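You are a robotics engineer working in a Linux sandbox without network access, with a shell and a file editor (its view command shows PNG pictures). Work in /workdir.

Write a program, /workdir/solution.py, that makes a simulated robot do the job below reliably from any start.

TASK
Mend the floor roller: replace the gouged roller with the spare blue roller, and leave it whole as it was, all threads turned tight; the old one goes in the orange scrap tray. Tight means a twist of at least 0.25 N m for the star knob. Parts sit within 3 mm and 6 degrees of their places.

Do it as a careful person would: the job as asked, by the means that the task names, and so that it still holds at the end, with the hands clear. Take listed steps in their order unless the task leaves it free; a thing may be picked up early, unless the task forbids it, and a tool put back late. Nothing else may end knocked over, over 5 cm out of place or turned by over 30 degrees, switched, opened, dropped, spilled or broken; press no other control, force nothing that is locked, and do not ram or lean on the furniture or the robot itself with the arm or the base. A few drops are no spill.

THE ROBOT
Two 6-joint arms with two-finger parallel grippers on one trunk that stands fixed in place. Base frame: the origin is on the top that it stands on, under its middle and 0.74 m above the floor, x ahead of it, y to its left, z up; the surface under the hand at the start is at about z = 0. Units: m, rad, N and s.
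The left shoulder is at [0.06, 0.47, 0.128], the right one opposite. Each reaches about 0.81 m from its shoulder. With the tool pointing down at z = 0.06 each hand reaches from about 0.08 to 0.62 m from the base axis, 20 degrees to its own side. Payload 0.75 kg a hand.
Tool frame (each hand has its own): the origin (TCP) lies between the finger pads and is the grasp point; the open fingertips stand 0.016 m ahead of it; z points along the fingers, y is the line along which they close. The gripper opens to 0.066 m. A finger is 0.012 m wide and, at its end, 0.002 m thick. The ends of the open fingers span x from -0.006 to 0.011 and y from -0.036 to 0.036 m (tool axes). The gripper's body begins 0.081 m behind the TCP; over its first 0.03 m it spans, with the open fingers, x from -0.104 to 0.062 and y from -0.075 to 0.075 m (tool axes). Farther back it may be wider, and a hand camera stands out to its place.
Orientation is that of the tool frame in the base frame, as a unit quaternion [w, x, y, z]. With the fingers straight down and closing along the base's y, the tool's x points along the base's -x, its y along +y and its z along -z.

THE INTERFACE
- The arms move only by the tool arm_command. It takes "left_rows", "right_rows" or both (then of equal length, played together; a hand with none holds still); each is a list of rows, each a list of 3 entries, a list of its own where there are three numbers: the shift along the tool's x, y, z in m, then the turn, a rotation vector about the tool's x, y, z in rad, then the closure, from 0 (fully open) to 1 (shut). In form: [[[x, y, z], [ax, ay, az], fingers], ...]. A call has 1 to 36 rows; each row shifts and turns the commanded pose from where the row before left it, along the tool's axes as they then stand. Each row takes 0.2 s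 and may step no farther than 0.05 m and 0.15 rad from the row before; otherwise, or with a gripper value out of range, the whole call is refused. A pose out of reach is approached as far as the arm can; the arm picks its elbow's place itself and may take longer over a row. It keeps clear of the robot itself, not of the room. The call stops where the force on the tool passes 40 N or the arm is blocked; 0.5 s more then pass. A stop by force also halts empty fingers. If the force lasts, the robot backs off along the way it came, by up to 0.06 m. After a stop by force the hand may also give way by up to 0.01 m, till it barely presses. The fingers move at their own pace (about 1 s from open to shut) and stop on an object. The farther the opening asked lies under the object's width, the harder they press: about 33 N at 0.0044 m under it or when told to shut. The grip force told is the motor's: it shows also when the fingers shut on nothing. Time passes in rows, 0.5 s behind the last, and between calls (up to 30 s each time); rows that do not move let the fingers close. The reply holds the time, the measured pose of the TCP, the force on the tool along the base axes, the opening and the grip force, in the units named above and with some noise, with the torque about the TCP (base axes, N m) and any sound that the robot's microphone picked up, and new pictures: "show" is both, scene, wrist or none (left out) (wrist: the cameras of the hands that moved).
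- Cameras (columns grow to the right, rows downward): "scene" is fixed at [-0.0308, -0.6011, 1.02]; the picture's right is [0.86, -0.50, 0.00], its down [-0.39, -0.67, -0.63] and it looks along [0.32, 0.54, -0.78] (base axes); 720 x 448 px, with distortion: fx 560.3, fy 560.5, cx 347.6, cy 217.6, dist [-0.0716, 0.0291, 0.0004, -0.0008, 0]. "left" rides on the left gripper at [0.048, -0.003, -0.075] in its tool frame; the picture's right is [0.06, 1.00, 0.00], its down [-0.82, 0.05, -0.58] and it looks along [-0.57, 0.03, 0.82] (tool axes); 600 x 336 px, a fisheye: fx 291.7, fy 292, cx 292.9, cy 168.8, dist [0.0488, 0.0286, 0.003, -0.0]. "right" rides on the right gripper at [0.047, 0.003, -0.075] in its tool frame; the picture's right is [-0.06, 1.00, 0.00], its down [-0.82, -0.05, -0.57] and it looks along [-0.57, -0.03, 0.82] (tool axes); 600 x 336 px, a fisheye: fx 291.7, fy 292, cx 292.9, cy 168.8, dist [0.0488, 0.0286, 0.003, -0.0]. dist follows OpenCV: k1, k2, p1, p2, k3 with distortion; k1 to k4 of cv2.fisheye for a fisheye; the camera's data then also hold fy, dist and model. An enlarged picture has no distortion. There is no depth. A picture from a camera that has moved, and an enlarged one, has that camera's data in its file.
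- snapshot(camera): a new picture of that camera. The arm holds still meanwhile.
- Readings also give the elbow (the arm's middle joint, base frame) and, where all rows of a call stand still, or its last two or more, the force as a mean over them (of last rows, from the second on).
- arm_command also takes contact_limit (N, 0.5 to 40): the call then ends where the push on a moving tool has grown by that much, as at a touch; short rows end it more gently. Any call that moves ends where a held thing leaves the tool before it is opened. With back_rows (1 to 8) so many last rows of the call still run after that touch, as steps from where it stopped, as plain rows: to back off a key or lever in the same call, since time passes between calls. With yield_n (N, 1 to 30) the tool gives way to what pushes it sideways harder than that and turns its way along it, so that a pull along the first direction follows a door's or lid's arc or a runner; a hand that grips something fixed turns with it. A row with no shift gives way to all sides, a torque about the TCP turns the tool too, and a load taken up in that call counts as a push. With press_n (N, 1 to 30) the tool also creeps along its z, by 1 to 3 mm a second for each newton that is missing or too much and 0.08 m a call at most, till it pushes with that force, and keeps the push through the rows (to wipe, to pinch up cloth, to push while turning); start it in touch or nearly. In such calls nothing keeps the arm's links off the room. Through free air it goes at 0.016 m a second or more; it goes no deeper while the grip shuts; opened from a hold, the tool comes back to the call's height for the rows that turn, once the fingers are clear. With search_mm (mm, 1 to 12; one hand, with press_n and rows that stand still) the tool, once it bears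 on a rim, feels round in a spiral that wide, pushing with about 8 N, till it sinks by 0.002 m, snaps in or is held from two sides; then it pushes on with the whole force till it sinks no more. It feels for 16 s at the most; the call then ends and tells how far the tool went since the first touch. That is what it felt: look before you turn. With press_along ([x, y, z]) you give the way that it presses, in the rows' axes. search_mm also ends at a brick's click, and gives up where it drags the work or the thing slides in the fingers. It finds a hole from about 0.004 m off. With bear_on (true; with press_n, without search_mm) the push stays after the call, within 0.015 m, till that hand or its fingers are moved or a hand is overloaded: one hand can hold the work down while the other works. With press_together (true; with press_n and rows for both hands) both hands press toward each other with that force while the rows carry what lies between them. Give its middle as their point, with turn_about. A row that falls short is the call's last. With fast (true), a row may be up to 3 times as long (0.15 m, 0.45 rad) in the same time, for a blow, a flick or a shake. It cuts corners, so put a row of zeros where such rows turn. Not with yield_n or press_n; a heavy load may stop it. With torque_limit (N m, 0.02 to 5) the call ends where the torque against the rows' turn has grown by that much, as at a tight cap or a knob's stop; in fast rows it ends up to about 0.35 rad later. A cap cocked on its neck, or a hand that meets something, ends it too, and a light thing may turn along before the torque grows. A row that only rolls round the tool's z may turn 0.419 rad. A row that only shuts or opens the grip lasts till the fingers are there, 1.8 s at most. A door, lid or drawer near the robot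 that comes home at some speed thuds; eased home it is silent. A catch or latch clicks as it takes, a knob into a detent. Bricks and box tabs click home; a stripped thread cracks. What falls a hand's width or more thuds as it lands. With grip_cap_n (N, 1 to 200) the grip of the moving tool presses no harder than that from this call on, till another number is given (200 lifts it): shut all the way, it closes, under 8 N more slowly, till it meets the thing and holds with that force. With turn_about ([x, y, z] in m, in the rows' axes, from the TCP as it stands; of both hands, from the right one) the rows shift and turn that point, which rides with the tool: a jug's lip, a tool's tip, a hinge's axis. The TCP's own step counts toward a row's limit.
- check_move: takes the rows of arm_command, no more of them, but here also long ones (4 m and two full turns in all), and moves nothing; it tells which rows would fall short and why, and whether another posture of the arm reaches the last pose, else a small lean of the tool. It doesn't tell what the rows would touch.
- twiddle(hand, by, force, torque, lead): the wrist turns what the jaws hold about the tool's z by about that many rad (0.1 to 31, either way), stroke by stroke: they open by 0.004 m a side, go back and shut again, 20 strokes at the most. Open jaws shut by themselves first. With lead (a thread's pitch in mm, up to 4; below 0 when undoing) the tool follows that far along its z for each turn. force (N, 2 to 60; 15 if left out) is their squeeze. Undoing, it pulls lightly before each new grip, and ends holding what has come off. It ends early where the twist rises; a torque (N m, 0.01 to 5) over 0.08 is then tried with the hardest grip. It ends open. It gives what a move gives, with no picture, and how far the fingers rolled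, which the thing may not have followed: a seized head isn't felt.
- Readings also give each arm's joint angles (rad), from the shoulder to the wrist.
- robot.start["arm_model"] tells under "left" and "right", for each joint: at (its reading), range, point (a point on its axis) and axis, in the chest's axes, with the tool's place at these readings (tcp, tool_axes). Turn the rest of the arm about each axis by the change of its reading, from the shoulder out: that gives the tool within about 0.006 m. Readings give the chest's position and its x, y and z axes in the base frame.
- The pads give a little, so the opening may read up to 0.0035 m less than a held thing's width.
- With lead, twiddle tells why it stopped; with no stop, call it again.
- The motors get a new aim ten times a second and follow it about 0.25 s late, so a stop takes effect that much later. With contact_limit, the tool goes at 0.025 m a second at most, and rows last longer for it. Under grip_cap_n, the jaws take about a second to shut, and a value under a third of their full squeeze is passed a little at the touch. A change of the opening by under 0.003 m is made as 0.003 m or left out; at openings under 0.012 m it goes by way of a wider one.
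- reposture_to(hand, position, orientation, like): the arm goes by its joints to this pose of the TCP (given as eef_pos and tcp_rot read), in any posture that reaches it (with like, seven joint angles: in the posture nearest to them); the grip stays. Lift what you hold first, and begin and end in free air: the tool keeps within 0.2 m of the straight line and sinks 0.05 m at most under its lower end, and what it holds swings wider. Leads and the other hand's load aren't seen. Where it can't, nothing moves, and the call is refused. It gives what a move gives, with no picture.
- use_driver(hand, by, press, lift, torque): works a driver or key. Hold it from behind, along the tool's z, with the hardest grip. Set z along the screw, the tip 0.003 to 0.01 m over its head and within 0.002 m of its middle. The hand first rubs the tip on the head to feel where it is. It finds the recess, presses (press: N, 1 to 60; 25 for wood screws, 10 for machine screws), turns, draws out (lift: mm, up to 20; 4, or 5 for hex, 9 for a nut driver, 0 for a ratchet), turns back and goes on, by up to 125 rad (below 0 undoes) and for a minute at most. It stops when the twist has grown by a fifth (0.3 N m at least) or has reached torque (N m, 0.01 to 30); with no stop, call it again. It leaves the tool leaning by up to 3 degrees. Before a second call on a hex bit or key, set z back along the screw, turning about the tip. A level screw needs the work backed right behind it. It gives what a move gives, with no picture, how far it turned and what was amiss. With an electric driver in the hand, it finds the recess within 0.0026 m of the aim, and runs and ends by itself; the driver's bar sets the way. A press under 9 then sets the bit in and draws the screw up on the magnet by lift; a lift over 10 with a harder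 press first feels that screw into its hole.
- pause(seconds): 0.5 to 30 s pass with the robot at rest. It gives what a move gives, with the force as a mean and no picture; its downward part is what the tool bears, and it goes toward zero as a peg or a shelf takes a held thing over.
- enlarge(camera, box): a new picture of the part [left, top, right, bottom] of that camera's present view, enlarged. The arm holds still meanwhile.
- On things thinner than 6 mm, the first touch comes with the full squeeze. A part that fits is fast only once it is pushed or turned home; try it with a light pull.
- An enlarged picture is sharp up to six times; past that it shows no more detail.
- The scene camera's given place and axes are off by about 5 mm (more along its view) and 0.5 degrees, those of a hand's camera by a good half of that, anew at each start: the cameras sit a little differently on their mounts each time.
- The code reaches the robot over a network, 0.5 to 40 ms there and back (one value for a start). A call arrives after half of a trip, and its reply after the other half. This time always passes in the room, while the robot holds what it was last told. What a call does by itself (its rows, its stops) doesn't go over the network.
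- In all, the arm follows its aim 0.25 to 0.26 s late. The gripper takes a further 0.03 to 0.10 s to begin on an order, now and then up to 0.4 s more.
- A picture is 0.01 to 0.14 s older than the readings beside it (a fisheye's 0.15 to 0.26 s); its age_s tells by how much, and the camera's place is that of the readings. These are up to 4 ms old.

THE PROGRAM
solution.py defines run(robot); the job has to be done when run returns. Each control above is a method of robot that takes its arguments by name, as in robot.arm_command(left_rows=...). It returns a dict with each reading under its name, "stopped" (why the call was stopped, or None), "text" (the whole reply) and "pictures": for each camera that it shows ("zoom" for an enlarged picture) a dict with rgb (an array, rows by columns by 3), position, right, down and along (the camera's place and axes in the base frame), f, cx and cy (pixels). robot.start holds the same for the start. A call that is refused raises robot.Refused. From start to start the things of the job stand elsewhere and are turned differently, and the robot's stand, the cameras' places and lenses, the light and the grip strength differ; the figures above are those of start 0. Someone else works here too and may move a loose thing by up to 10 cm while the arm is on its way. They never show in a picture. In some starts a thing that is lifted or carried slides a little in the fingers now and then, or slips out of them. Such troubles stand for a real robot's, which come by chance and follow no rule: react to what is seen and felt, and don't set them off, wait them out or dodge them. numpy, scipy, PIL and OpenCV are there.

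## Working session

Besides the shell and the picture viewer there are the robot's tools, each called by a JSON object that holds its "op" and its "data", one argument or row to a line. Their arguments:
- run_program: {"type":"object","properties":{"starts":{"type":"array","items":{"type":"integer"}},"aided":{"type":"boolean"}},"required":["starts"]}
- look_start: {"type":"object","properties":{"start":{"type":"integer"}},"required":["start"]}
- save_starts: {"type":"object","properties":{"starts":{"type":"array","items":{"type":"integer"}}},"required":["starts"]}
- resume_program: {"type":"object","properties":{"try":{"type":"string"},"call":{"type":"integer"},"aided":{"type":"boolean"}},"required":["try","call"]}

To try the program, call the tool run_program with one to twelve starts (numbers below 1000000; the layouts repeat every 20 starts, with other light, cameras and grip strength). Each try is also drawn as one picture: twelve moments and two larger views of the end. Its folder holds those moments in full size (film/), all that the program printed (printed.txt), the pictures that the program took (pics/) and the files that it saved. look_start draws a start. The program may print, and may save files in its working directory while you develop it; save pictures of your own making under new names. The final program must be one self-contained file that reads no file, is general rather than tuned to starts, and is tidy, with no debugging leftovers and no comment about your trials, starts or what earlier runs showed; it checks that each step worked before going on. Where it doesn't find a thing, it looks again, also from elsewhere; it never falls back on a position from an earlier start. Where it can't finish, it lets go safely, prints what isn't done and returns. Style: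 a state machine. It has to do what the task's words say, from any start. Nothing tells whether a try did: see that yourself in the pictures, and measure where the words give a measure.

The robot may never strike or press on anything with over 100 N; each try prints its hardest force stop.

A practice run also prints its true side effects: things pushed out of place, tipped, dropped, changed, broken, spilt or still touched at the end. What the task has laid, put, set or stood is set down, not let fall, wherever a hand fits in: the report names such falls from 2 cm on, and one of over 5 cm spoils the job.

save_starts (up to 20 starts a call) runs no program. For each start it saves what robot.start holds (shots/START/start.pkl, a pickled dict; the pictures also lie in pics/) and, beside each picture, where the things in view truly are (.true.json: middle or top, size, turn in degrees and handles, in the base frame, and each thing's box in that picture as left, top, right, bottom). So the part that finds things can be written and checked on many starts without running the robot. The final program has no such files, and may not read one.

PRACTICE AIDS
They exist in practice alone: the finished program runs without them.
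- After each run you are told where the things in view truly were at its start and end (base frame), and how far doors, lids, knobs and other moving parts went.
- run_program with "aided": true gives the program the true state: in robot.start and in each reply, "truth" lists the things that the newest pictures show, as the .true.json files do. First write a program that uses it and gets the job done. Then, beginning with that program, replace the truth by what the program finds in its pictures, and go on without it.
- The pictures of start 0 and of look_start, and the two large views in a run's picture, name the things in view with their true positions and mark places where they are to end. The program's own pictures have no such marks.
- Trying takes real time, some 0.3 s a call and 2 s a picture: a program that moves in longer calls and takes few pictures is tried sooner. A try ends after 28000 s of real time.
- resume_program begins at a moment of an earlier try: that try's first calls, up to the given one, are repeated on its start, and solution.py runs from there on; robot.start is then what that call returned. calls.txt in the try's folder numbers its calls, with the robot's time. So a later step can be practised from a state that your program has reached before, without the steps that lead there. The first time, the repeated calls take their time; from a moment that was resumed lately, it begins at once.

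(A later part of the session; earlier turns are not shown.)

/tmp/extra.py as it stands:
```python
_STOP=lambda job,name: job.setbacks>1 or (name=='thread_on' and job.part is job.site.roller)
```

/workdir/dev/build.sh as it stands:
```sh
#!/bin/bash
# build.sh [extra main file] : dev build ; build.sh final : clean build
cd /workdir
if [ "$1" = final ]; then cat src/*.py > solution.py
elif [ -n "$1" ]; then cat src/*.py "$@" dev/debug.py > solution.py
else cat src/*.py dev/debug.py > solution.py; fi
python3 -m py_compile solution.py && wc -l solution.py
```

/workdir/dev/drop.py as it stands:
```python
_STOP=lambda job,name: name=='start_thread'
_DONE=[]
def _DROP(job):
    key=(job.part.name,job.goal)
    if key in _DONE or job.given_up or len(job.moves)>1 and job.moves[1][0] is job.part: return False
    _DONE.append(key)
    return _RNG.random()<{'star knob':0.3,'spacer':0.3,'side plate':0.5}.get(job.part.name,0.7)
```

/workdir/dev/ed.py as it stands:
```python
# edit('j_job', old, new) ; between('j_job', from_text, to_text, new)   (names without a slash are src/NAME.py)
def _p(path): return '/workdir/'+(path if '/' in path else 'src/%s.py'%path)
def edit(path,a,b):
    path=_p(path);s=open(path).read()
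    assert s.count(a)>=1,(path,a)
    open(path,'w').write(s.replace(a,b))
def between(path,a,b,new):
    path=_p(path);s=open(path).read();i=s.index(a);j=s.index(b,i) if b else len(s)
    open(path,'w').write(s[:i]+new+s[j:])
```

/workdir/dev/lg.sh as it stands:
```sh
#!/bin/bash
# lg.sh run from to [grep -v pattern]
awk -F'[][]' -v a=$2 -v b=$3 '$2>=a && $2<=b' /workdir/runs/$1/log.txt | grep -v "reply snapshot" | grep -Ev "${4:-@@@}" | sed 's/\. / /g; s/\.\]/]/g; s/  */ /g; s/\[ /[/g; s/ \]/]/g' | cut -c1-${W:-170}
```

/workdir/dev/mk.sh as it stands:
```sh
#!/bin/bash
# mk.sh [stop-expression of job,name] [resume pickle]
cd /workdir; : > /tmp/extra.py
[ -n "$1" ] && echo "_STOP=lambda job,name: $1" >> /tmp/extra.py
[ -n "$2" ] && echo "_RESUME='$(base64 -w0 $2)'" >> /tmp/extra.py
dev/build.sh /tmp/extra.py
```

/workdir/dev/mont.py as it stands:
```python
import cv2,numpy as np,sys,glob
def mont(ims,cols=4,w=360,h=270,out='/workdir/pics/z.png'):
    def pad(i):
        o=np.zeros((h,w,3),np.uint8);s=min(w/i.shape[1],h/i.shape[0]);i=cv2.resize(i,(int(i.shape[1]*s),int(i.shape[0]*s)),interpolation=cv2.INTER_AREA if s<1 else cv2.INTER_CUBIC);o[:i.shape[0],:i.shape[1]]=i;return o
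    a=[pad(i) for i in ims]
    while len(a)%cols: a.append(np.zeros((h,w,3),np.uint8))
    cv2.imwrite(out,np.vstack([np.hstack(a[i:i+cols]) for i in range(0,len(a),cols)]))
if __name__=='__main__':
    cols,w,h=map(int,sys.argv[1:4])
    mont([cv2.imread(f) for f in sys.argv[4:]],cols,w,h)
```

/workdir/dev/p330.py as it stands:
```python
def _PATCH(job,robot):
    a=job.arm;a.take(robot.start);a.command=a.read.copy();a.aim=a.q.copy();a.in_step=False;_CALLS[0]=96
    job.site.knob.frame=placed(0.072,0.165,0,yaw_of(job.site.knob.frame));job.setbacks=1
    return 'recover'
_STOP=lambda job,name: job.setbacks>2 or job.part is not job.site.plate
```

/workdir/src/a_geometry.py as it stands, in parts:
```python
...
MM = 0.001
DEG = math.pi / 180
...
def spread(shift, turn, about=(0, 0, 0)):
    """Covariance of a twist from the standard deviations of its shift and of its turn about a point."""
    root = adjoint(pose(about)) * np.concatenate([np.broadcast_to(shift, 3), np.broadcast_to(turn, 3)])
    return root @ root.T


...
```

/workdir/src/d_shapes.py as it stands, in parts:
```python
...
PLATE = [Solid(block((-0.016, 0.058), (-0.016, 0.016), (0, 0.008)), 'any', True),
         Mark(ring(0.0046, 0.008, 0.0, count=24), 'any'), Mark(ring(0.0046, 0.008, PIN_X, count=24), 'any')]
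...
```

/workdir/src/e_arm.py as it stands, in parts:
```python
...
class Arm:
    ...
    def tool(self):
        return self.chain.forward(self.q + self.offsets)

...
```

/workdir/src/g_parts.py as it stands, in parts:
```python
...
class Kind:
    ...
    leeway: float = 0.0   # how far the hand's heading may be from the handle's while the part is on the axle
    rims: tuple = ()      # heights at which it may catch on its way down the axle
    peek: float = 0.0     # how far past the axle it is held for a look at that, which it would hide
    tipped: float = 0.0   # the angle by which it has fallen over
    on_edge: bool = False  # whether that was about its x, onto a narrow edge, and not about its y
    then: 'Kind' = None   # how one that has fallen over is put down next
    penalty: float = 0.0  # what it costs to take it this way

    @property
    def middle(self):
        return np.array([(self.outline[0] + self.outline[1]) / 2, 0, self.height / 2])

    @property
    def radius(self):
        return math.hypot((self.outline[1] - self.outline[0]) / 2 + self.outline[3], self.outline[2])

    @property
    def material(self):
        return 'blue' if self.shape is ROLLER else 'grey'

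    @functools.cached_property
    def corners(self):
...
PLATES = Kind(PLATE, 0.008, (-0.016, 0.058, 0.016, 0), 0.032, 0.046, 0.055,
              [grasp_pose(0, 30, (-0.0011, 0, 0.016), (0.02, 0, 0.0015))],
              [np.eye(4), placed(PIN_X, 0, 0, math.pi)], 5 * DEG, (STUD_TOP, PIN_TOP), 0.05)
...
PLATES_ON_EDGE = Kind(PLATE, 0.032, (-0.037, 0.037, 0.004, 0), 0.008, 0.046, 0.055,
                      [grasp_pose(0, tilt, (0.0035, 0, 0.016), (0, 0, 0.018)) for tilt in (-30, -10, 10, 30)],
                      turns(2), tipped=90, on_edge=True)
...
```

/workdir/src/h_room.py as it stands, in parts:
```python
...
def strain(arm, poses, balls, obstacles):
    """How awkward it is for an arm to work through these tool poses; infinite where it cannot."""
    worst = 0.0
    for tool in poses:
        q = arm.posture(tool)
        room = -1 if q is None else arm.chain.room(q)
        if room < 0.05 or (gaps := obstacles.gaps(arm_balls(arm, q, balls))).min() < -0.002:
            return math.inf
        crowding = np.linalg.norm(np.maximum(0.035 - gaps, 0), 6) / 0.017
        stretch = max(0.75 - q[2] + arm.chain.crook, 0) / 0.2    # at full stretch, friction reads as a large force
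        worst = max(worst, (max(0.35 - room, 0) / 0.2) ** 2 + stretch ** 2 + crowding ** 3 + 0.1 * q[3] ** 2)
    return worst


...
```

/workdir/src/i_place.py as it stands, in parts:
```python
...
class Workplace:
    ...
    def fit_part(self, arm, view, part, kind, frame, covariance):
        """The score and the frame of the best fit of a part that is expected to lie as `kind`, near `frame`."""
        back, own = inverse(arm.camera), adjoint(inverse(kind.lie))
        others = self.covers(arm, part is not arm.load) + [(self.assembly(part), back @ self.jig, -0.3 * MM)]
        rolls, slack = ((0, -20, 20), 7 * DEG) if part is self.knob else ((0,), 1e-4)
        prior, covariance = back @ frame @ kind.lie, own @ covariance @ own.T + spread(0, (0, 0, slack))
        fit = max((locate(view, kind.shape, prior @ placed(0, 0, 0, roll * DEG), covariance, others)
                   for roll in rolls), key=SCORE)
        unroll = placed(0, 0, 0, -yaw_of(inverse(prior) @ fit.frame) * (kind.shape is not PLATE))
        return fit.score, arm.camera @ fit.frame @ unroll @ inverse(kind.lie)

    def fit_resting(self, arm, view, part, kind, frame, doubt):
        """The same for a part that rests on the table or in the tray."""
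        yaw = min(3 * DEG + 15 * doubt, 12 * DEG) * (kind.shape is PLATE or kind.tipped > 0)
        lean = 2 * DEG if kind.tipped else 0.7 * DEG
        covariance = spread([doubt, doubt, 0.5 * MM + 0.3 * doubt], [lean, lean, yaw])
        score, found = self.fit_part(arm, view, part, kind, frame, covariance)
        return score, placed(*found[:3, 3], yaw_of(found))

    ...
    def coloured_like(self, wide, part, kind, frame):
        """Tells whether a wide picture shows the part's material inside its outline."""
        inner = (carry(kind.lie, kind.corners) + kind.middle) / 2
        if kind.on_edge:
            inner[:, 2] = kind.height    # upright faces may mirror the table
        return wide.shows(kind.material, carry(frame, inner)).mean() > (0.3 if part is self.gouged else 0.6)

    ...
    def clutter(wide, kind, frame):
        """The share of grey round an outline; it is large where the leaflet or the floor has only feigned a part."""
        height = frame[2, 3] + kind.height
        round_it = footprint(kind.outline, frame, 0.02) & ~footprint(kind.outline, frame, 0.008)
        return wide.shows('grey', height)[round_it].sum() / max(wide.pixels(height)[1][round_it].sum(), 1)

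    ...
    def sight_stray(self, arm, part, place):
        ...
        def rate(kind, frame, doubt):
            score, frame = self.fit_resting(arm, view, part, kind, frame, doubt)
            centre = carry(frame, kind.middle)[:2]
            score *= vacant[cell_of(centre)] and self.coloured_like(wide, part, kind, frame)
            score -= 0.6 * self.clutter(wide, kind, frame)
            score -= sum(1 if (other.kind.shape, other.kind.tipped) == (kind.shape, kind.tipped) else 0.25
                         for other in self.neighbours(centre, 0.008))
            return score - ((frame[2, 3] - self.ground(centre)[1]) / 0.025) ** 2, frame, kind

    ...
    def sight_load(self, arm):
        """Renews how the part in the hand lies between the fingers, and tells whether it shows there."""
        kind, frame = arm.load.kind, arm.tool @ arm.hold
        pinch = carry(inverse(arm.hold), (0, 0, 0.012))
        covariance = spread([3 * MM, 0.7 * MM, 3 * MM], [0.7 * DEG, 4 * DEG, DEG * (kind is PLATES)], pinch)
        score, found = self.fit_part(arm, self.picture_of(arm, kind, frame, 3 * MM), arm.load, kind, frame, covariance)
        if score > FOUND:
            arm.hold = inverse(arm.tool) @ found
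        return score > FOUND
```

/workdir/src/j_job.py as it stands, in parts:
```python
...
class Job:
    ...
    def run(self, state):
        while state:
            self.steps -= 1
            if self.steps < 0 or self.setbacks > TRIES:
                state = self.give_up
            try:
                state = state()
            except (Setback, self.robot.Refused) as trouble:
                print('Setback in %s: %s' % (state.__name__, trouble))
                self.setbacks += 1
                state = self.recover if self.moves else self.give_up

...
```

```bash
cd /workdir && cat > /tmp/e5.py <<'E'
from ed import *
edit('i_place',"            inner[:, 2] = kind.height    # upright faces may mirror the table","            inner[:, 1:] = 0, kind.height    # its top edge, as its upright faces may mirror the table")
edit('i_place',"        lean = 2 * DEG if kind.tipped else 0.7 * DEG","        lean = 2 * DEG if kind.tipped and not kind.on_edge else 0.7 * DEG")
edit('i_place',"            score -= 0.6 * self.clutter(wide, kind, frame)\n","            score -= 0.6 * self.clutter(wide, kind, frame) + 0.2 * kind.on_edge    # any straight edge half fits that\n")
edit('h_room',"""        room = -1 if q is None else arm.chain.room(q)
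""","""        cramped = np.linalg.norm(tool[:2, 3] - arm.chain.shoulder[:2]) < 0.14
        room = -1 if q is None or cramped else arm.chain.room(q)
""")
E
dev/py /tmp/e5.py; export OMP_NUM_THREADS=1; dev/py dev/regress.py '039_*' '040_*' | grep -v nozoom | cut -c1-140; dev/build.sh /tmp/res.py dev/p330.py
```

```text
039_start330 113 side plate [0.575 0.07 ] was False now False
039_start330 158 side plate [0.175 0.27 ] was False now True [195. 285.  -1.] 90
039_start330 179 side plate [0.175 0.27 ] was False now True [192. 284.  -2.] 90
039_start330 184 side plate [-0.105  0.07 ] was False now False
039_start330 204 side plate [0.17 0.31] was False now True [192. 283.  -0.] 90
039_start330 211 side plate [-0.115  0.045] was False now False
039_start330 237 side plate [0.265 0.235] was True now False
040_start330 110 side plate [0.435 0.275] was False now False
040_start330 114 side plate [0.575 0.07 ] was False now False
040_start330 117 side plate [0.455 0.155] was True now False
040_start330 126 side plate [-0.015  0.06 ] was False now False
040_start330 130 side plate [0.175 0.27 ] was False now True [193. 279.   2.] 90
2321 solution.py
```

{"op": "resume_program", "data": {
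  "try": "037_start330",
  "call": 96,
  "aided": true
}}

```text
start 330: the program ran to its end; ended at 289 s after 56 calls; force stops 0; side effects: none; picture: runs/041_start330/film.png
truly, at the start (base frame, m): blue roller middle [0.2, 0.1, 0.049], turned -90.0 degrees; nylon spacer middle [0.2, 0.1, 0.082], turned -90.0 degrees; spare blue roller middle [0.205, -0.027, 0.029], turned -39.0 degrees; nylon spacer middle [0.2, 0.1, 0.148], turned -90.0 degrees; blue roller middle [0.2, 0.1, 0.181], turned -90.0 degrees; side plate bar middle [0.221, 0.1, 0.215], turned -90.0 degrees; star knob middle [0.2, 0.1, 0.233], turned -90.0 degrees; gouged roller middle [0.2, 0.1, 0.115], turned -90.0 degrees; scrap top [0.3, -0.17, 0.004], turned -90.0 degrees; roller leaflet middle [0.384, 0.392, 0.133], turned -107.0 degrees; hand roller frame middle [0.35, 0.1, 0.121], turned -90.0 degrees; orange scrap tray middle [0.3, -0.17, 0.015], turned -90.0 degrees
truly, at the end (base frame, m): blue roller middle [0.2, 0.1, 0.049], turned -90.0 degrees; nylon spacer middle [0.2, 0.1, 0.082], turned -90.0 degrees; spare blue roller middle [0.205, -0.027, 0.029], turned -39.0 degrees; nylon spacer middle [0.2, 0.1, 0.148], turned -90.0 degrees; blue roller middle [0.2, 0.1, 0.181], turned -90.0 degrees; side plate bar middle [0.155, 0.247, 0.004], turned -92.0 degrees; star knob middle [0.072, 0.165, 0.014], turned -111.0 degrees; gouged roller middle [0.2, 0.1, 0.115], turned -90.0 degrees; scrap top [0.3, -0.17, 0.004], turned -90.0 degrees; hand roller frame middle [0.35, 0.1, 0.121], turned -90.0 degrees; roller leaflet middle [0.384, 0.392, 0.133], turned -107.0 degrees
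dev stop at plan
real 77 s, calls 152
```

```bash
cd /workdir && R=runs/041_start330; W=165 dev/lg.sh 041_start330 128 153 "colour|TRUTH|sync" | tail -42; python3 dev/mont.py 4 400 400 $(ls $R/fit*.jpg | tail -4)
```

```text
[130] travel l 11 t 256 [121 240 373] miss [0.8 -0.4 3.1] [-0.7 0.1 -0.1] lead [7 -11 -5 -5 7 8] F [1 -4 0] Mz -0.2 t6 -0.02 w 46.4 g 0
[133] travel l 11 t 261 [77 258 180] miss [-0.1 0.3 -0.4] [-0 -0 0.1] lead [4 -2 1 -5 -3 0] F [-2 -0 5] Mz 0.23 t6 -0.02 w 46.4 g 0
[135] fit 51 PLATE score 0.51 n 173 moved [-0.1 -0 -0] [0 -0 0.2]
[135] fit 52 PLATE score 0.51 n 173 moved [-0.1 -0 -0] [0 -0 0.3]
[135] fit 53 PLATE score 0.83 n 113 moved [0 0.8 -0.1] [-0.4 0 -1.2]
[135] fit 54 PLATE score 0.83 n 112 moved [-0.5 1.3 -0.7] [-0.5 0.1 -1.1]
[135] stray at [0.18 0.295] True [0.1911 0.2816 0.0053] 12 tipped 90
[135] == plan side plate -> table left t 261 cpu 13
[135] take [0.1911 0.2816 0.0053] 12 put [0.155 0.235 0] 0 left tipped 90 
[135] == find side plate -> table left t 261 cpu 14
[137] travel l 25 t 271 [180 280 90] miss [0.2 0.3 -0.2] [0.2 0.2 0.1] lead [-0 -2 3 -7 -6 7] F [-0 -1 5] Mz 0.17 t6 0.02 w 46.4 g 0
[138] fit 55 PLATE score 0.91 n 142 moved [2.1 -1.2 -2] [-0 0.1 0.3]
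[138] == grasp side plate -> table left t 271 cpu 14
[139] grasp l 4 t 273 [182 281 42] miss [-0.1 -0.9 0] [0 0.2 -0.2] lead [-1 -2 5 -7 -3 11] F [-1 -1 5] Mz 0.17 t6 0.03 w 46.4 g 0
[140] grasp l 3 t 274 [181 282 34] miss [-0.7 0.1 -0.6] [0 0.2 0.1] lead [3 -3 3 -8 -3 5] F [-0 -1 6] Mz 0.21 t6 0.05 w 46.4 g 0
[141] grasp l 1 t 275 [181 281 33] lead [-1 -6 2 -1 -3 1] F [-2 -6 8] Mz 0.21 t6 0.05 w 7.0 g 33
[141] hold [-14.4 -0 8.8] [-0 60.1 0.3]
[141] == lift side plate -> table left t 275 cpu 14
[142] lift l 4 t 277 [181 283 62] miss [-0.4 1.2 -1.3] [0.3 0.1 -0] held [-10.9 183.3 33.3] lead [-1 -17 -13 -2 6 0] F [0 -1 -8] Mz -0.18 t6 -0.02 w 7.0 g 33
[142] == bring side plate -> table left t 277 cpu 14
[144] travel l 3 t 279 [143 237 74] miss [0.1 2.2 -0.4] [0.2 0.1 0] held [-49.2 136.2 44.9] lead [5 3 -17 -2 4 1] F [2 7 -2] Mz -0.17 t6 -0.02 w 7.0 g 33
[145] fit 56 PLATE score 0.00 n 0 moved [59785.9 755406.1 -2334.4] [0.2 0.1 -16.1]
[145] hold [-14.4 -0 8.8] [-0 60.1 0.3]
[145] == set_down side plate -> table left t 279 cpu 14
[146] set_down l 3 t 280 [142 235 40] miss [-0.7 -0.2 -1] [-0.2 0.2 0] held [-50.1 133.6 11.4] lead [4 -2 -0 -5 2 -0] F [-0 -1 5] Mz 0.19 t6 0.05 w 7.0 g 33
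[147] set_down l 4 t 282 [144 232 33] miss [1 -2.6 6.1] [-0.9 -0.5 -0.4] held [-48.1 130.7 4.6] lead [-5 19 5 4 -12 7] F [-5 8 28] Mz 0.23 t6 -0.02 w 7.3 g 33
[147] == release side plate -> table left t 282 cpu 14
[148] release l 2 t 283 [144 233 32] miss [0.1 0.7 -1.2] [0 -0 0.4] lead [-2 -5 1 -0 -3 -5] F [-1 -1 3] Mz -0.02 t6 -0.05 w 46.2 g 0
[148] == topple side plate -> table left t 283 cpu 14
[149] topple l 8 t 286 [144 264 31] miss [-0.3 -0.1 -0.8] [-0.1 -0.1 0] lead [2 -18 0 0 0 -4] F [-1 -8 -4] Mz 0.09 t6 -0.01 w 46.2 g 0
[149] == release side plate -> table left t 286 cpu 14
[150] release l 2 t 286 [144 264 31] miss [-0.3 0 0.1] [-0 0 -0.1] lead [1 -14 -0 -1 0 -2] F [0 -8 -3] Mz 0.06 t6 0.00 w 46.2 g 0
[151] release l 5 t 288 [145 265 86] miss [0.8 1 0.2] [0.3 -0.2 0.2] lead [2 -16 -12 -0 -0 -2] F [-0 -2 -7] Mz -0.23 t6 -0.03 w 46.2 g 0
[151] == check side plate -> table left t 288 cpu 14
[152] fit 57 PLATE score 0.87 n 276 moved [1.7 -3.8 -3.6] [-1.2 0.1 -0.1]
[152] == plan outer roller -> table left t 288 cpu 15
```

View /workdir/pics/z.png

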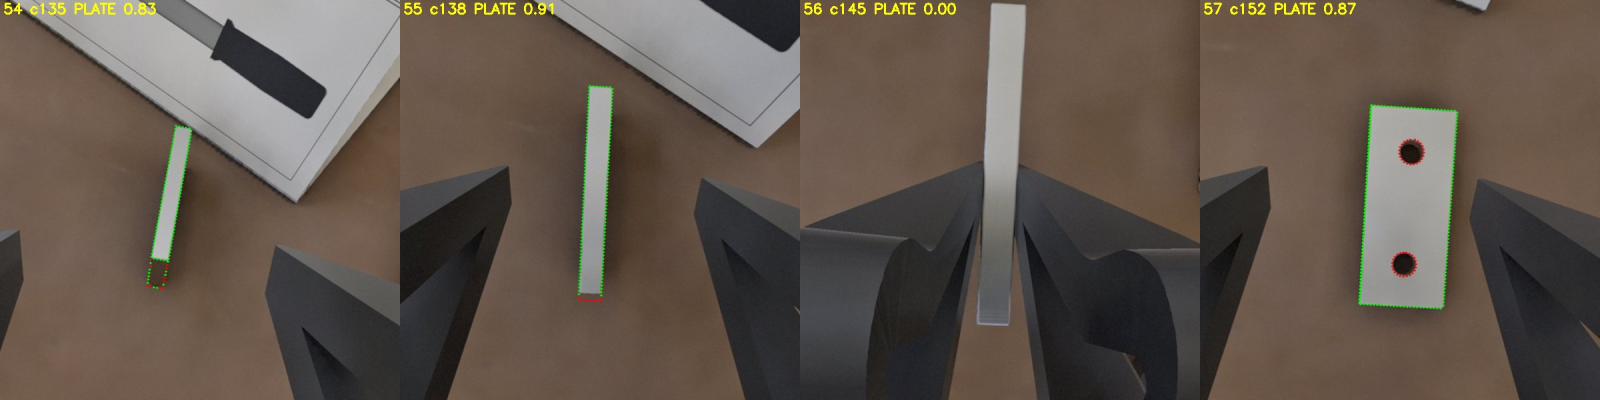

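```bash
cd /workdir && sed -n '/^def spread/,/^$/p' src/a_geometry.py; sed -n 219,240p src/b_vision.py; grep -hE "fit .*moved \[ *-?[0-9]{3,}" runs/02*/log.txt runs/03*/log.txt | head -5; grep -n "PLATE score" runs/038_start330/log.txt | head; R=runs/041_start330; python3 dev/mont.py 3 500 500 $(ls $R/pics/*zoom.png | tail -1) runs/038_start330/fit0{12,13}.jpg
```

```text
def spread(shift, turn, about=(0, 0, 0)):
    """Covariance of a twist from the standard deviations of its shift and of its turn about a point."""
    root = adjoint(pose(about)) * np.concatenate([np.broadcast_to(shift, 3), np.broadcast_to(turn, 3)])
    return root @ root.T

def refine(view, shape, frame, prior, covariance, others=(), widths=(4, 3, 2, 1.5, 1.2, 1.2)):
    """Pulls the shape's outline from `frame` onto the picture's edges, held loosely to the prior."""
    stiffness = np.linalg.inv(covariance)
    for turn, width in enumerate(widths):
        if turn % 2 == 0:
            outline = Outline(view, shape, frame, others)
            count = len(outline.points)
            if count < 12:
                return Fit(frame)
        pixels, normals, slopes = outline.lay(frame)
        offset, strength = outline.match(pixels, normals, width)
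        rows = np.einsum('ni,nij->nj', normals, slopes)
        pull, step = difference(frame, prior), np.zeros(6)
        for _ in range(4):
            weight = strength / (1 + ((offset - rows @ step) / (0.6 * width)) ** 2) ** 2
            information = (rows.T * weight) @ rows * min(1.0, 80 / count) / 0.6 ** 2
            step = np.linalg.solve(information + stiffness,
                                   (rows.T * weight) @ offset * min(1.0, 80 / count) / 0.6 ** 2 + stiffness @ pull)
        frame = frame @ nudge(step)
    score = float(np.mean(strength * np.exp(-0.5 * ((offset - rows @ step) / 1.2) ** 2)))
    return Fit(frame, information, score, count)

[128]    fit 210 KNOB score 0.00 n 0 moved [  173222.3    -5753.5 -1013603.6] [ 1.2 48.8 -2.4]
[128]    fit 211 KNOB score 0.00 n 0 moved [ 61094.5    986.8 -60528.1] [-0.  -4.4  1. ]
[128]    fit 212 KNOB score 0.00 n 0 moved [233889.2  20504.9 416042.6] [-2.7 72.5  0.3]
[132]    fit 213 KNOB score 0.00 n 0 moved [ 115433.6   -2332.3 -124133.3] [  -3.4 -143.    -3.7]
[132]    fit 214 KNOB score 0.00 n 0 moved [162906.6   2826.3 -88117. ] [ -1.3 153.7   0.3]
130:[97]    fit 20 PLATE score 0.86 n 262 moved [-0.6  0.1 -2.2] [-0.3  0.4 -0.1]
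140:[103]    fit 21 PLATE score 0.83 n 278 moved [-0.3  0.7  2. ] [-0.3  0.3  0.3]
```

```bash
cd /workdir && cat > /tmp/e6.py <<'E'
from ed import *
edit('i_place',"own @ covariance @ own.T + spread(0, (0, 0, slack))","own @ covariance @ own.T + spread(0, (1e-4, 1e-4, slack))")
edit('i_place',"""        covariance = spread([3 * MM, 0.7 * MM, 3 * MM], [0.7 * DEG, 4 * DEG, DEG * (kind is PLATES)], pinch)
""","""        covariance = spread([3 * MM, 0.7 * MM, 3 * MM], [0.7 * DEG, 4 * DEG, DEG * kind.has_heading], pinch)
""")
edit('i_place',"* (kind.shape is PLATE or kind.tipped > 0)","* kind.has_heading")
edit('g_parts',"""    @property
    def material(self):""","""    @property
    def has_heading(self):
        return self.shape is PLATE or self.tipped > 0

    @property
    def material(self):""")
E
dev/py /tmp/e6.py; R=runs/041_start330; python3 dev/mont.py 3 520 520 $(ls $R/pics/*zoom.png | tail -1) $R/fit057.jpg runs/038_start330/fit021.jpg
```

```text
(no output)
```

View /workdir/pics/z.png

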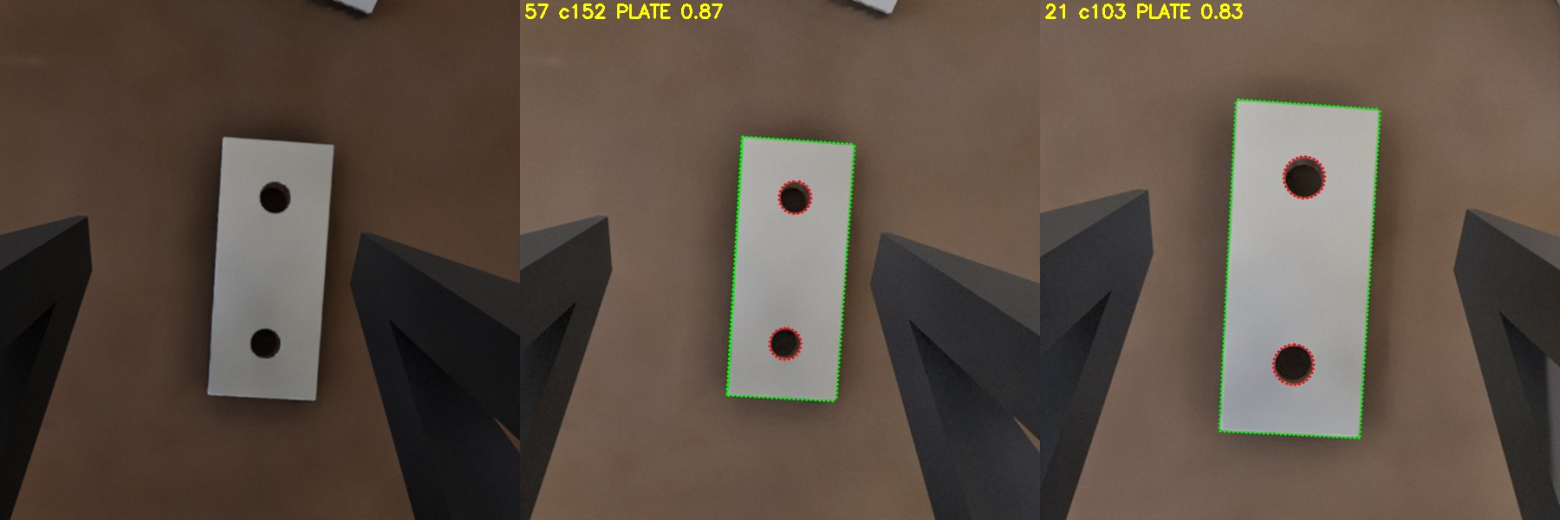

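```bash
cd /workdir && python3 - <<'E'
import sys;sys.path.insert(0,'dev')
from ed import *
edit('j_job',"except (Setback, self.robot.Refused) as trouble:","except (Setback, self.robot.Refused, np.linalg.LinAlgError) as trouble:")
E
export OMP_NUM_THREADS=1; dev/py dev/regress.py '02[4-9]_*' '03[456]_*' > /tmp/new2.txt; grep -c "was True now True" /tmp/new2.txt; grep -E "was True now False|was False now True" /tmp/new2.txt | grep -v "029_start0 .*\] 90"; grep -c "029_start0 .*True .*\] 90" /tmp/new2.txt; ls runs/029_start0/s3[6-9]*_search*.pkl
```

```text
110
024_start12 239 spacer [0.295 0.295] was True now False
024_start14 207 spacer [-0.185  0.005] was True now False
024_start14 219 spacer [-0.185  0.21 ] was True now False
024_start14 232 spacer [-0.185 -0.01 ] was True now False
024_start14 248 spacer [-0.185  0.   ] was True now False
024_start14 264 spacer [-0.185  0.   ] was True now False
029_start0 529 side plate [0.48  0.205] was True now False
029_start13 100 star knob [-0.185 -0.165] was True now False
18
runs/029_start0/s390_search_axle.pkl
runs/029_start0/s397_search.pkl
```

```bash
cd /workdir && dev/mk.sh "job.setbacks>3 or job.part is job.site.knob" runs/029_start0/s397_search.pkl
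```

```text
2321 solution.py
```

{"op": "resume_program", "data": {
  "try": "029_start0",
  "call": 397,
  "aided": true
}}

```text
start 0: the program ran to its end; ended at 698 s after 53 calls; force stops 0; side effects: jr gouged was dropped, not set down; jr roller2 was dropped, not set down; jr roller1 was dropped, not set down; picture: runs/042_start0/film.png
truly, at the start (base frame, m): blue roller middle [0.3, 0.05, 0.049], turned -90.0 degrees; nylon spacer middle [0.3, 0.05, 0.082], turned -90.0 degrees; spare blue roller middle [0.198, -0.027, 0.029], turned 62.0 degrees; nylon spacer middle [0.3, 0.05, 0.148], turned -90.0 degrees; blue roller middle [0.3, 0.05, 0.181], turned -90.0 degrees; side plate bar middle [0.321, 0.05, 0.215], turned -90.0 degrees; star knob middle [0.3, 0.05, 0.233], turned -90.0 degrees; gouged roller middle [0.3, 0.05, 0.115], turned -90.0 degrees; scrap top [0.331, -0.153, 0.004], turned 88.0 degrees; roller leaflet middle [0.502, 0.407, 0.133], turned -74.0 degrees; orange scrap tray middle [0.331, -0.153, 0.015], turned 88.0 degrees
truly, at the end (base frame, m): blue roller middle [0.299, 0.05, 0.049], turned -90.0 degrees; nylon spacer middle [0.3, 0.05, 0.082], turned -90.0 degrees; spare blue roller middle [0.3, 0.05, 0.115], turned -64.0 degrees; nylon spacer middle [0.3, 0.05, 0.148], turned -91.0 degrees; blue roller middle [0.3, 0.05, 0.181], turned 61.0 degrees; side plate bar middle [0.321, 0.05, 0.215], turned -90.0 degrees; star knob middle [0.347, 0.299, 0.014], turned -79.0 degrees; gouged roller middle [0.339, -0.157, 0.033], turned -131.0 degrees; scrap top [0.334, -0.155, 0.004], turned 87.0 degrees; hand roller frame middle [0.449, 0.05, 0.121], turned -90.0 degrees; orange scrap tray middle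 [0.334, -0.155, 0.015], turned 87.0 degrees; roller leaflet middle [0.502, 0.407, 0.133], turned -74.0 degrees
dev stop at plan
real 68 s, calls 450
```

```bash
cd /workdir && W=150 dev/lg.sh 042_start0 397 436 "colour|TRUTH|sync|travel|grasp l|release l" | grep -E "stray|set_down|topple|hold|take|!!" | head -14
dev/build.sh dev/drop.py
```

```text
[405] stray at [0.255 0.14] True [0.2481 0.1362 -0] -179 tipped 90
[405] take [0.2481 0.1362 -0] 1 put [0.295 0.215 0] 30 left tipped 90 
[411] hold [-14.8 -0.1 9.9] [-0.2 60 0.3]
[415] hold [-14.9 -0 9.9] [-0.5 60.6 -0.1]
[415] == set_down side plate -> table left t 658 cpu 8
[416] set_down l 3 t 659 [286 210 41] miss [0.1 0.2 -0.2] [0.1 0.1 -0.1] held [-0.3 164.9 11.4] lead [3 -3 -1 -5 -1 6] F [1 -2 4] Mz 0.17 t6 0.03 w 7.
[417] set_down l 4 t 660 [286 209 29] miss [0.7 -0.8 1.7] [0.1 -0.1 -0.2] held [0.5 164 -0.7] lead [2 -1 3 -3 -6 8] F [-0 0 9] Mz 0.15 t6 -0.01 w 7.2 
[418] set_down l 2 t 661 [287 208 28] miss [1.1 -1 4.4] [0.1 -0.4 -0.3] held [1 163.8 -1] lead [0 4 4 1 -12 9] F [-1 -1 14] Mz 0.15 t6 -0.03 w 7.2 g 3
[419] == topple side plate -> table left t 663 cpu 8
[420] topple l 8 t 665 [272 235 27] miss [0.9 -1.2 0.6] [-0 -0.3 0.2] lead [1 -26 4 -0 -5 -4] F [3 -9 -3] Mz 0.17 t6 0.01 w 46.2 g 0
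[423] take [0.269 0.2211 -0.0002] 29 put [0 0 0.211] 0 left tipped 0.0 
[431] hold [-0.5 -0 0.6] [-0.2 0.2 0]
[436] hold [-0.6 0 1.8] [-0.5 2.2 0]
2326 solution.py
```

{"op": "run_program", "data": {
  "starts": [41,42,45,47,49,54,56,57],
  "aided": true
}}

```text
start 41: the program ran to its end; ended at 280 s after 145 calls; force stops 0; side effects: none; picture: runs/043_start41/film.png
truly, at the start (base frame, m): blue roller middle [0.25, 0.1, 0.049], turned -90.0 degrees; nylon spacer middle [0.25, 0.1, 0.082], turned -90.0 degrees; spare blue roller middle [0.285, -0.016, 0.029], turned -58.0 degrees; nylon spacer middle [0.25, 0.1, 0.148], turned -90.0 degrees; blue roller middle [0.25, 0.1, 0.181], turned -90.0 degrees; side plate bar middle [0.271, 0.1, 0.215], turned -90.0 degrees; star knob middle [0.25, 0.1, 0.233], turned -90.0 degrees; gouged roller middle [0.25, 0.1, 0.115], turned -90.0 degrees; scrap top [0.241, -0.163, 0.004], turned -126.0 degrees; roller leaflet middle [0.482, 0.433, 0.133], turned -90.0 degrees; hand roller frame middle [0.4, 0.1, 0.121], turned -90.0 degrees; orange scrap tray middle [0.241, -0.163, 0.015], turned -126.0 degrees
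truly, at the end (base frame, m): blue roller middle [0.25, 0.1, 0.049], turned -90.0 degrees; spare blue roller middle [0.285, -0.016, 0.029], turned -58.0 degrees; nylon spacer middle [0.25, 0.1, 0.148], turned -90.0 degrees; blue roller middle [0.25, 0.1, 0.181], turned -90.0 degrees; side plate bar middle [0.238, -0.186, 0.008], turned 26.0 degrees; star knob middle [0.106, 0.151, 0.014], turned -106.0 degrees; gouged roller middle [0.25, 0.1, 0.115], turned -90.0 degrees; scrap top [0.245, -0.169, 0.004], turned -128.0 degrees; roller leaflet middle [0.482, 0.433, 0.133], turned -90.0 degrees; hand roller frame middle [0.399, 0.1, 0.121], turned -90.0 degrees
Not done: putting the side plate aside; putting the outer roller aside; putting the spacer aside; putting the gouged roller in the scrap tray; putting the spare roller on the axle; putting the spacer on the axle; putting the outer roller on the axle; putting the side plate on the axle; putting the star knob on the axle.
real 448 s, calls 145

start 42: the program ran to its end; ended at 803 s after 467 calls; force stops 0; side effects: jr knob is still touched; jr gouged was dropped, not set down; picture: runs/043_start42/film.png
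truly, at the start (base frame, m): blue roller middle [0.3, 0.1, 0.049], turned -90.0 degrees; nylon spacer middle [0.3, 0.1, 0.082], turned -90.0 degrees; spare blue roller middle [0.346, -0.012, 0.029], turned 83.0 degrees; nylon spacer middle [0.3, 0.1, 0.148], turned -90.0 degrees; blue roller middle [0.3, 0.1, 0.181], turned -90.0 degrees; side plate bar middle [0.321, 0.1, 0.215], turned -90.0 degrees; star knob middle [0.3, 0.1, 0.233], turned -90.0 degrees; gouged roller middle [0.3, 0.1, 0.115], turned -90.0 degrees; scrap top [0.291, -0.152, 0.004], turned 47.0 degrees; roller leaflet middle [0.566, 0.406, 0.133], turned -86.0 degrees; hand roller frame middle [0.45, 0.1, 0.121], turned -90.0 degrees
truly, at the end (base frame, m): blue roller middle [0.3, 0.1, 0.049], turned -90.0 degrees; nylon spacer middle [0.301, 0.101, 0.082], turned -92.0 degrees; spare blue roller middle [0.3, 0.1, 0.115], turned -64.0 degrees; nylon spacer middle [0.3, 0.1, 0.148], turned -82.0 degrees; blue roller middle [0.3, 0.1, 0.181], turned 75.0 degrees; side plate bar middle [0.322, 0.1, 0.215], turned -90.0 degrees; star knob middle [0.3, 0.1, 0.249], turned -83.0 degrees; gouged roller middle [0.299, -0.105, 0.033], turned -140.0 degrees; scrap top [0.291, -0.152, 0.004], turned 47.0 degrees; hand roller frame middle [0.45, 0.1, 0.121], turned -90.0 degrees; orange scrap tray middle [0.291, -0.152, 0.015], turned 47.0 degrees; roller leaflet middle [0.566, 0.406, 0.133], turned -86.0 degrees
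dev stop at start_thread
real 920 s, calls 467

start 45: the program ran to its end; ended at 1108 s after 623 calls; force stops 0; side effects: jr gouged was dropped, not set down; picture: runs/043_start45/film.png
truly, at the start (base frame, m): blue roller middle [0.3, 0.05, 0.049], turned -90.0 degrees; nylon spacer middle [0.3, 0.05, 0.082], turned -90.0 degrees; spare blue roller middle [0.114, -0.067, 0.029], turned -178.0 degrees; nylon spacer middle [0.3, 0.05, 0.148], turned -90.0 degrees; blue roller middle [0.3, 0.05, 0.181], turned -90.0 degrees; side plate bar middle [0.321, 0.05, 0.215], turned -90.0 degrees; star knob middle [0.3, 0.05, 0.233], turned -90.0 degrees; gouged roller middle [0.3, 0.05, 0.115], turned -90.0 degrees; scrap top [0.4, -0.22, 0.004], turned -90.0 degrees; roller leaflet middle [0.569, 0.4, 0.133], turned -78.0 degrees; orange scrap tray middle [0.4, -0.22, 0.015], turned -90.0 degrees
truly, at the end (base frame, m): blue roller middle [0.3, 0.05, 0.049], turned -90.0 degrees; nylon spacer middle [0.3, 0.049, 0.082], turned -90.0 degrees; spare blue roller middle [0.114, -0.067, 0.029], turned -178.0 degrees; nylon spacer middle [0.438, 0.186, 0.004], turned -101.0 degrees; blue roller middle [0.316, 0.331, 0.029], turned -41.0 degrees; side plate bar middle [0.185, 0.191, 0.004], turned -30.0 degrees; star knob middle [0.329, 0.192, 0.014], turned -69.0 degrees; gouged roller middle [0.416, -0.191, 0.028], turned -73.0 degrees; scrap top [0.411, -0.217, 0.004], turned -94.0 degrees; roller leaflet middle [0.569, 0.4, 0.133], turned -78.0 degrees; orange scrap tray middle [0.411, -0.217, 0.015], turned -94.0 degrees
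Not done: putting the gouged roller in the scrap tray; putting the spare roller on the axle; putting the spacer on the axle; putting the outer roller on the axle; putting the side plate on the axle; putting the star knob on the axle.
real 1156 s, calls 623

start 47: the program ran to its end; ended at 661 s after 369 calls; force stops 0; side effects: jr knob is still touched; jr gouged was dropped, not set down; picture: runs/043_start47/film.png
truly, at the start (base frame, m): blue roller middle [0.3, 0.05, 0.049], turned -90.0 degrees; nylon spacer middle [0.3, 0.05, 0.082], turned -90.0 degrees; spare blue roller middle [0.298, -0.054, 0.029], turned -157.0 degrees; nylon spacer middle [0.3, 0.05, 0.148], turned -90.0 degrees; blue roller middle [0.3, 0.05, 0.181], turned -90.0 degrees; side plate bar middle [0.321, 0.05, 0.215], turned -90.0 degrees; star knob middle [0.3, 0.05, 0.233], turned -90.0 degrees; gouged roller middle [0.3, 0.05, 0.115], turned -90.0 degrees; scrap top [0.4, -0.22, 0.004], turned -90.0 degrees; roller leaflet middle [0.56, 0.38, 0.133], turned -85.0 degrees; orange scrap tray middle [0.4, -0.22, 0.015], turned -90.0 degrees
truly, at the end (base frame, m): blue roller middle [0.3, 0.05, 0.049], turned -90.0 degrees; nylon spacer middle [0.3, 0.05, 0.082], turned -90.0 degrees; spare blue roller middle [0.3, 0.05, 0.115], turned -157.0 degrees; nylon spacer middle [0.3, 0.05, 0.148], turned -92.0 degrees; blue roller middle [0.3, 0.05, 0.181], turned -96.0 degrees; side plate bar middle [0.321, 0.05, 0.215], turned -90.0 degrees; star knob middle [0.298, 0.051, 0.249], turned -70.0 degrees; gouged roller middle [0.42, -0.244, 0.028], turned 177.0 degrees; scrap top [0.4, -0.22, 0.004], turned -90.0 degrees; hand roller frame middle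 [0.449, 0.05, 0.121], turned -90.0 degrees; orange scrap tray middle [0.4, -0.22, 0.015], turned -90.0 degrees
dev stop at start_thread
real 828 s, calls 369

start 49: the program ran to its end; ended at 726 s after 419 calls; force stops 0; side effects: jr knob is still touched; jr gouged was dropped, not set down; jr roller2 was dropped, not set down; jr roller1 was dropped, not set down; picture: runs/043_start49/film.png
truly, at the start (base frame, m): blue roller middle [0.25, 0.1, 0.049], turned -90.0 degrees; nylon spacer middle [0.25, 0.1, 0.082], turned -90.0 degrees; spare blue roller middle [0.175, -0.038, 0.029], turned -107.0 degrees; nylon spacer middle [0.25, 0.1, 0.148], turned -90.0 degrees; blue roller middle [0.25, 0.1, 0.181], turned -90.0 degrees; side plate bar middle [0.271, 0.1, 0.215], turned -90.0 degrees; star knob middle [0.25, 0.1, 0.233], turned -90.0 degrees; gouged roller middle [0.25, 0.1, 0.115], turned -90.0 degrees; scrap top [0.35, -0.17, 0.004], turned -90.0 degrees; hand roller frame middle [0.4, 0.1, 0.121], turned -90.0 degrees; roller leaflet middle [0.475, 0.428, 0.133], turned -91.0 degrees; orange scrap tray middle [0.35, -0.17, 0.015], turned -90.0 degrees
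truly, at the end (base frame, m): blue roller middle [0.25, 0.1, 0.049], turned -90.0 degrees; nylon spacer middle [0.25, 0.1, 0.082], turned -90.0 degrees; spare blue roller middle [0.25, 0.1, 0.115], turned -162.0 degrees; nylon spacer middle [0.25, 0.1, 0.148], turned -101.0 degrees; blue roller middle [0.25, 0.099, 0.181], turned -83.0 degrees; side plate bar middle [0.271, 0.099, 0.215], turned -90.0 degrees; star knob middle [0.25, 0.101, 0.249], turned -89.0 degrees; gouged roller middle [0.355, -0.145, 0.033], turned -131.0 degrees; scrap top [0.35, -0.17, 0.004], turned -90.0 degrees; hand roller frame middle [0.399, 0.1, 0.121], turned -90.0 degrees; orange scrap tray middle [0.35, -0.17, 0.015], turned -90.0 degrees; roller leaflet middle [0.475, 0.428, 0.133], turned -91.0 degrees
dev stop at start_thread
real 869 s, calls 419

start 54: the program ran to its end; ended at 1192 s after 481 calls; force stops 0; side effects: jr knob on the floor; picture: runs/043_start54/film.png
truly, at the start (base frame, m): blue roller middle [0.25, 0.1, 0.049], turned -90.0 degrees; nylon spacer middle [0.25, 0.1, 0.082], turned -90.0 degrees; spare blue roller middle [0.132, -0.152, 0.029], turned -120.0 degrees; nylon spacer middle [0.25, 0.1, 0.148], turned -90.0 degrees; blue roller middle [0.25, 0.1, 0.181], turned -90.0 degrees; side plate bar middle [0.271, 0.1, 0.215], turned -90.0 degrees; star knob middle [0.25, 0.1, 0.233], turned -90.0 degrees; gouged roller middle [0.25, 0.1, 0.115], turned -90.0 degrees; scrap top [0.35, -0.17, 0.004], turned -90.0 degrees; hand roller frame middle [0.4, 0.1, 0.121], turned -90.0 degrees; orange scrap tray middle [0.35, -0.17, 0.015], turned -90.0 degrees; roller leaflet middle [0.475, 0.401, 0.133], turned -81.0 degrees
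truly, at the end (base frame, m): blue roller middle [0.25, 0.1, 0.049], turned -90.0 degrees; nylon spacer middle [0.25, 0.1, 0.082], turned -90.0 degrees; spare blue roller middle [0.132, -0.152, 0.029], turned -120.0 degrees; nylon spacer middle [0.25, 0.1, 0.148], turned -90.0 degrees; blue roller middle [0.25, 0.1, 0.181], turned -90.0 degrees; side plate bar middle [0.27, 0.1, 0.215], turned -90.0 degrees; gouged roller middle [0.25, 0.1, 0.115], turned -90.0 degrees; scrap top [0.35, -0.17, 0.004], turned -90.0 degrees; roller leaflet middle [0.475, 0.401, 0.133], turned -81.0 degrees; hand roller frame middle [0.399, 0.1, 0.121], turned -90.0 degrees
Not done: putting the star knob aside; putting the side plate aside; putting the outer roller aside; putting the spacer aside; putting the gouged roller in the scrap tray; putting the spare roller on the axle; putting the spacer on the axle; putting the outer roller on the axle; putting the side plate on the axle; putting the star knob on the axle.
real 1364 s, calls 481

start 56: the program ran to its end; ended at 681 s after 408 calls; force stops 0; side effects: jr knob is still touched; jr gouged was dropped, not set down; picture: runs/043_start56/film.png
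truly, at the start (base frame, m): blue roller middle [0.25, 0.1, 0.049], turned -90.0 degrees; nylon spacer middle [0.25, 0.1, 0.082], turned -90.0 degrees; spare blue roller middle [0.31, -0.02, 0.029], turned -154.0 degrees; nylon spacer middle [0.25, 0.1, 0.148], turned -90.0 degrees; blue roller middle [0.25, 0.1, 0.181], turned -90.0 degrees; side plate bar middle [0.271, 0.1, 0.215], turned -90.0 degrees; star knob middle [0.25, 0.1, 0.233], turned -90.0 degrees; gouged roller middle [0.25, 0.1, 0.115], turned -90.0 degrees; scrap top [0.35, -0.17, 0.004], turned -90.0 degrees; hand roller frame middle [0.4, 0.1, 0.121], turned -90.0 degrees; roller leaflet middle [0.439, 0.42, 0.133], turned -98.0 degrees; orange scrap tray middle [0.35, -0.17, 0.015], turned -90.0 degrees
truly, at the end (base frame, m): blue roller middle [0.25, 0.1, 0.049], turned -90.0 degrees; nylon spacer middle [0.25, 0.1, 0.082], turned -90.0 degrees; spare blue roller middle [0.25, 0.101, 0.115], turned -75.0 degrees; nylon spacer middle [0.25, 0.1, 0.148], turned -91.0 degrees; blue roller middle [0.25, 0.1, 0.181], turned -96.0 degrees; side plate bar middle [0.271, 0.1, 0.215], turned -90.0 degrees; star knob middle [0.25, 0.1, 0.249], turned -83.0 degrees; gouged roller middle [0.344, -0.124, 0.033], turned -134.0 degrees; scrap top [0.35, -0.171, 0.004], turned -90.0 degrees; hand roller frame middle [0.399, 0.1, 0.121], turned -90.0 degrees; orange scrap tray middle [0.35, -0.171, 0.015], turned -90.0 degrees; roller leaflet middle [0.439, 0.42, 0.133], turned -98.0 degrees
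dev stop at start_thread
real 834 s, calls 408

start 57: the program ran to its end; ended at 610 s after 344 calls; force stops 0; side effects: none; picture: runs/043_start57/film.png
truly, at the start (base frame, m): blue roller middle [0.25, 0.1, 0.049], turned -90.0 degrees; spare blue roller middle [0.17, -0.171, 0.029], turned 118.0 degrees; blue roller middle [0.25, 0.1, 0.181], turned -90.0 degrees; side plate bar middle [0.271, 0.1, 0.215], turned -90.0 degrees; star knob middle [0.25, 0.1, 0.233], turned -90.0 degrees; gouged roller middle [0.25, 0.1, 0.115], turned -90.0 degrees; scrap top [0.297, -0.09, 0.004], turned 81.0 degrees; hand roller frame middle [0.4, 0.1, 0.121], turned -90.0 degrees; orange scrap tray middle [0.297, -0.09, 0.015], turned 81.0 degrees; roller leaflet middle [0.453, 0.438, 0.133], turned -75.0 degrees
truly, at the end (base frame, m): blue roller middle [0.25, 0.1, 0.049], turned -90.0 degrees; spare blue roller middle [0.25, 0.1, 0.115], turned 174.0 degrees; nylon spacer middle [0.25, 0.1, 0.148], turned 142.0 degrees; blue roller middle [0.25, 0.1, 0.181], turned -90.0 degrees; side plate bar middle [0.22, 0.025, 0.004], turned 102.0 degrees; star knob middle [0.231, 0.238, 0.014], turned -78.0 degrees; gouged roller middle [0.297, -0.098, 0.033], turned -129.0 degrees; scrap top [0.296, -0.095, 0.004], turned 83.0 degrees; roller leaflet middle [0.453, 0.438, 0.133], turned -75.0 degrees; hand roller frame middle [0.399, 0.1, 0.121], turned -90.0 degrees
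Not done: putting the side plate on the axle; putting the star knob on the axle.
real 786 s, calls 344
```

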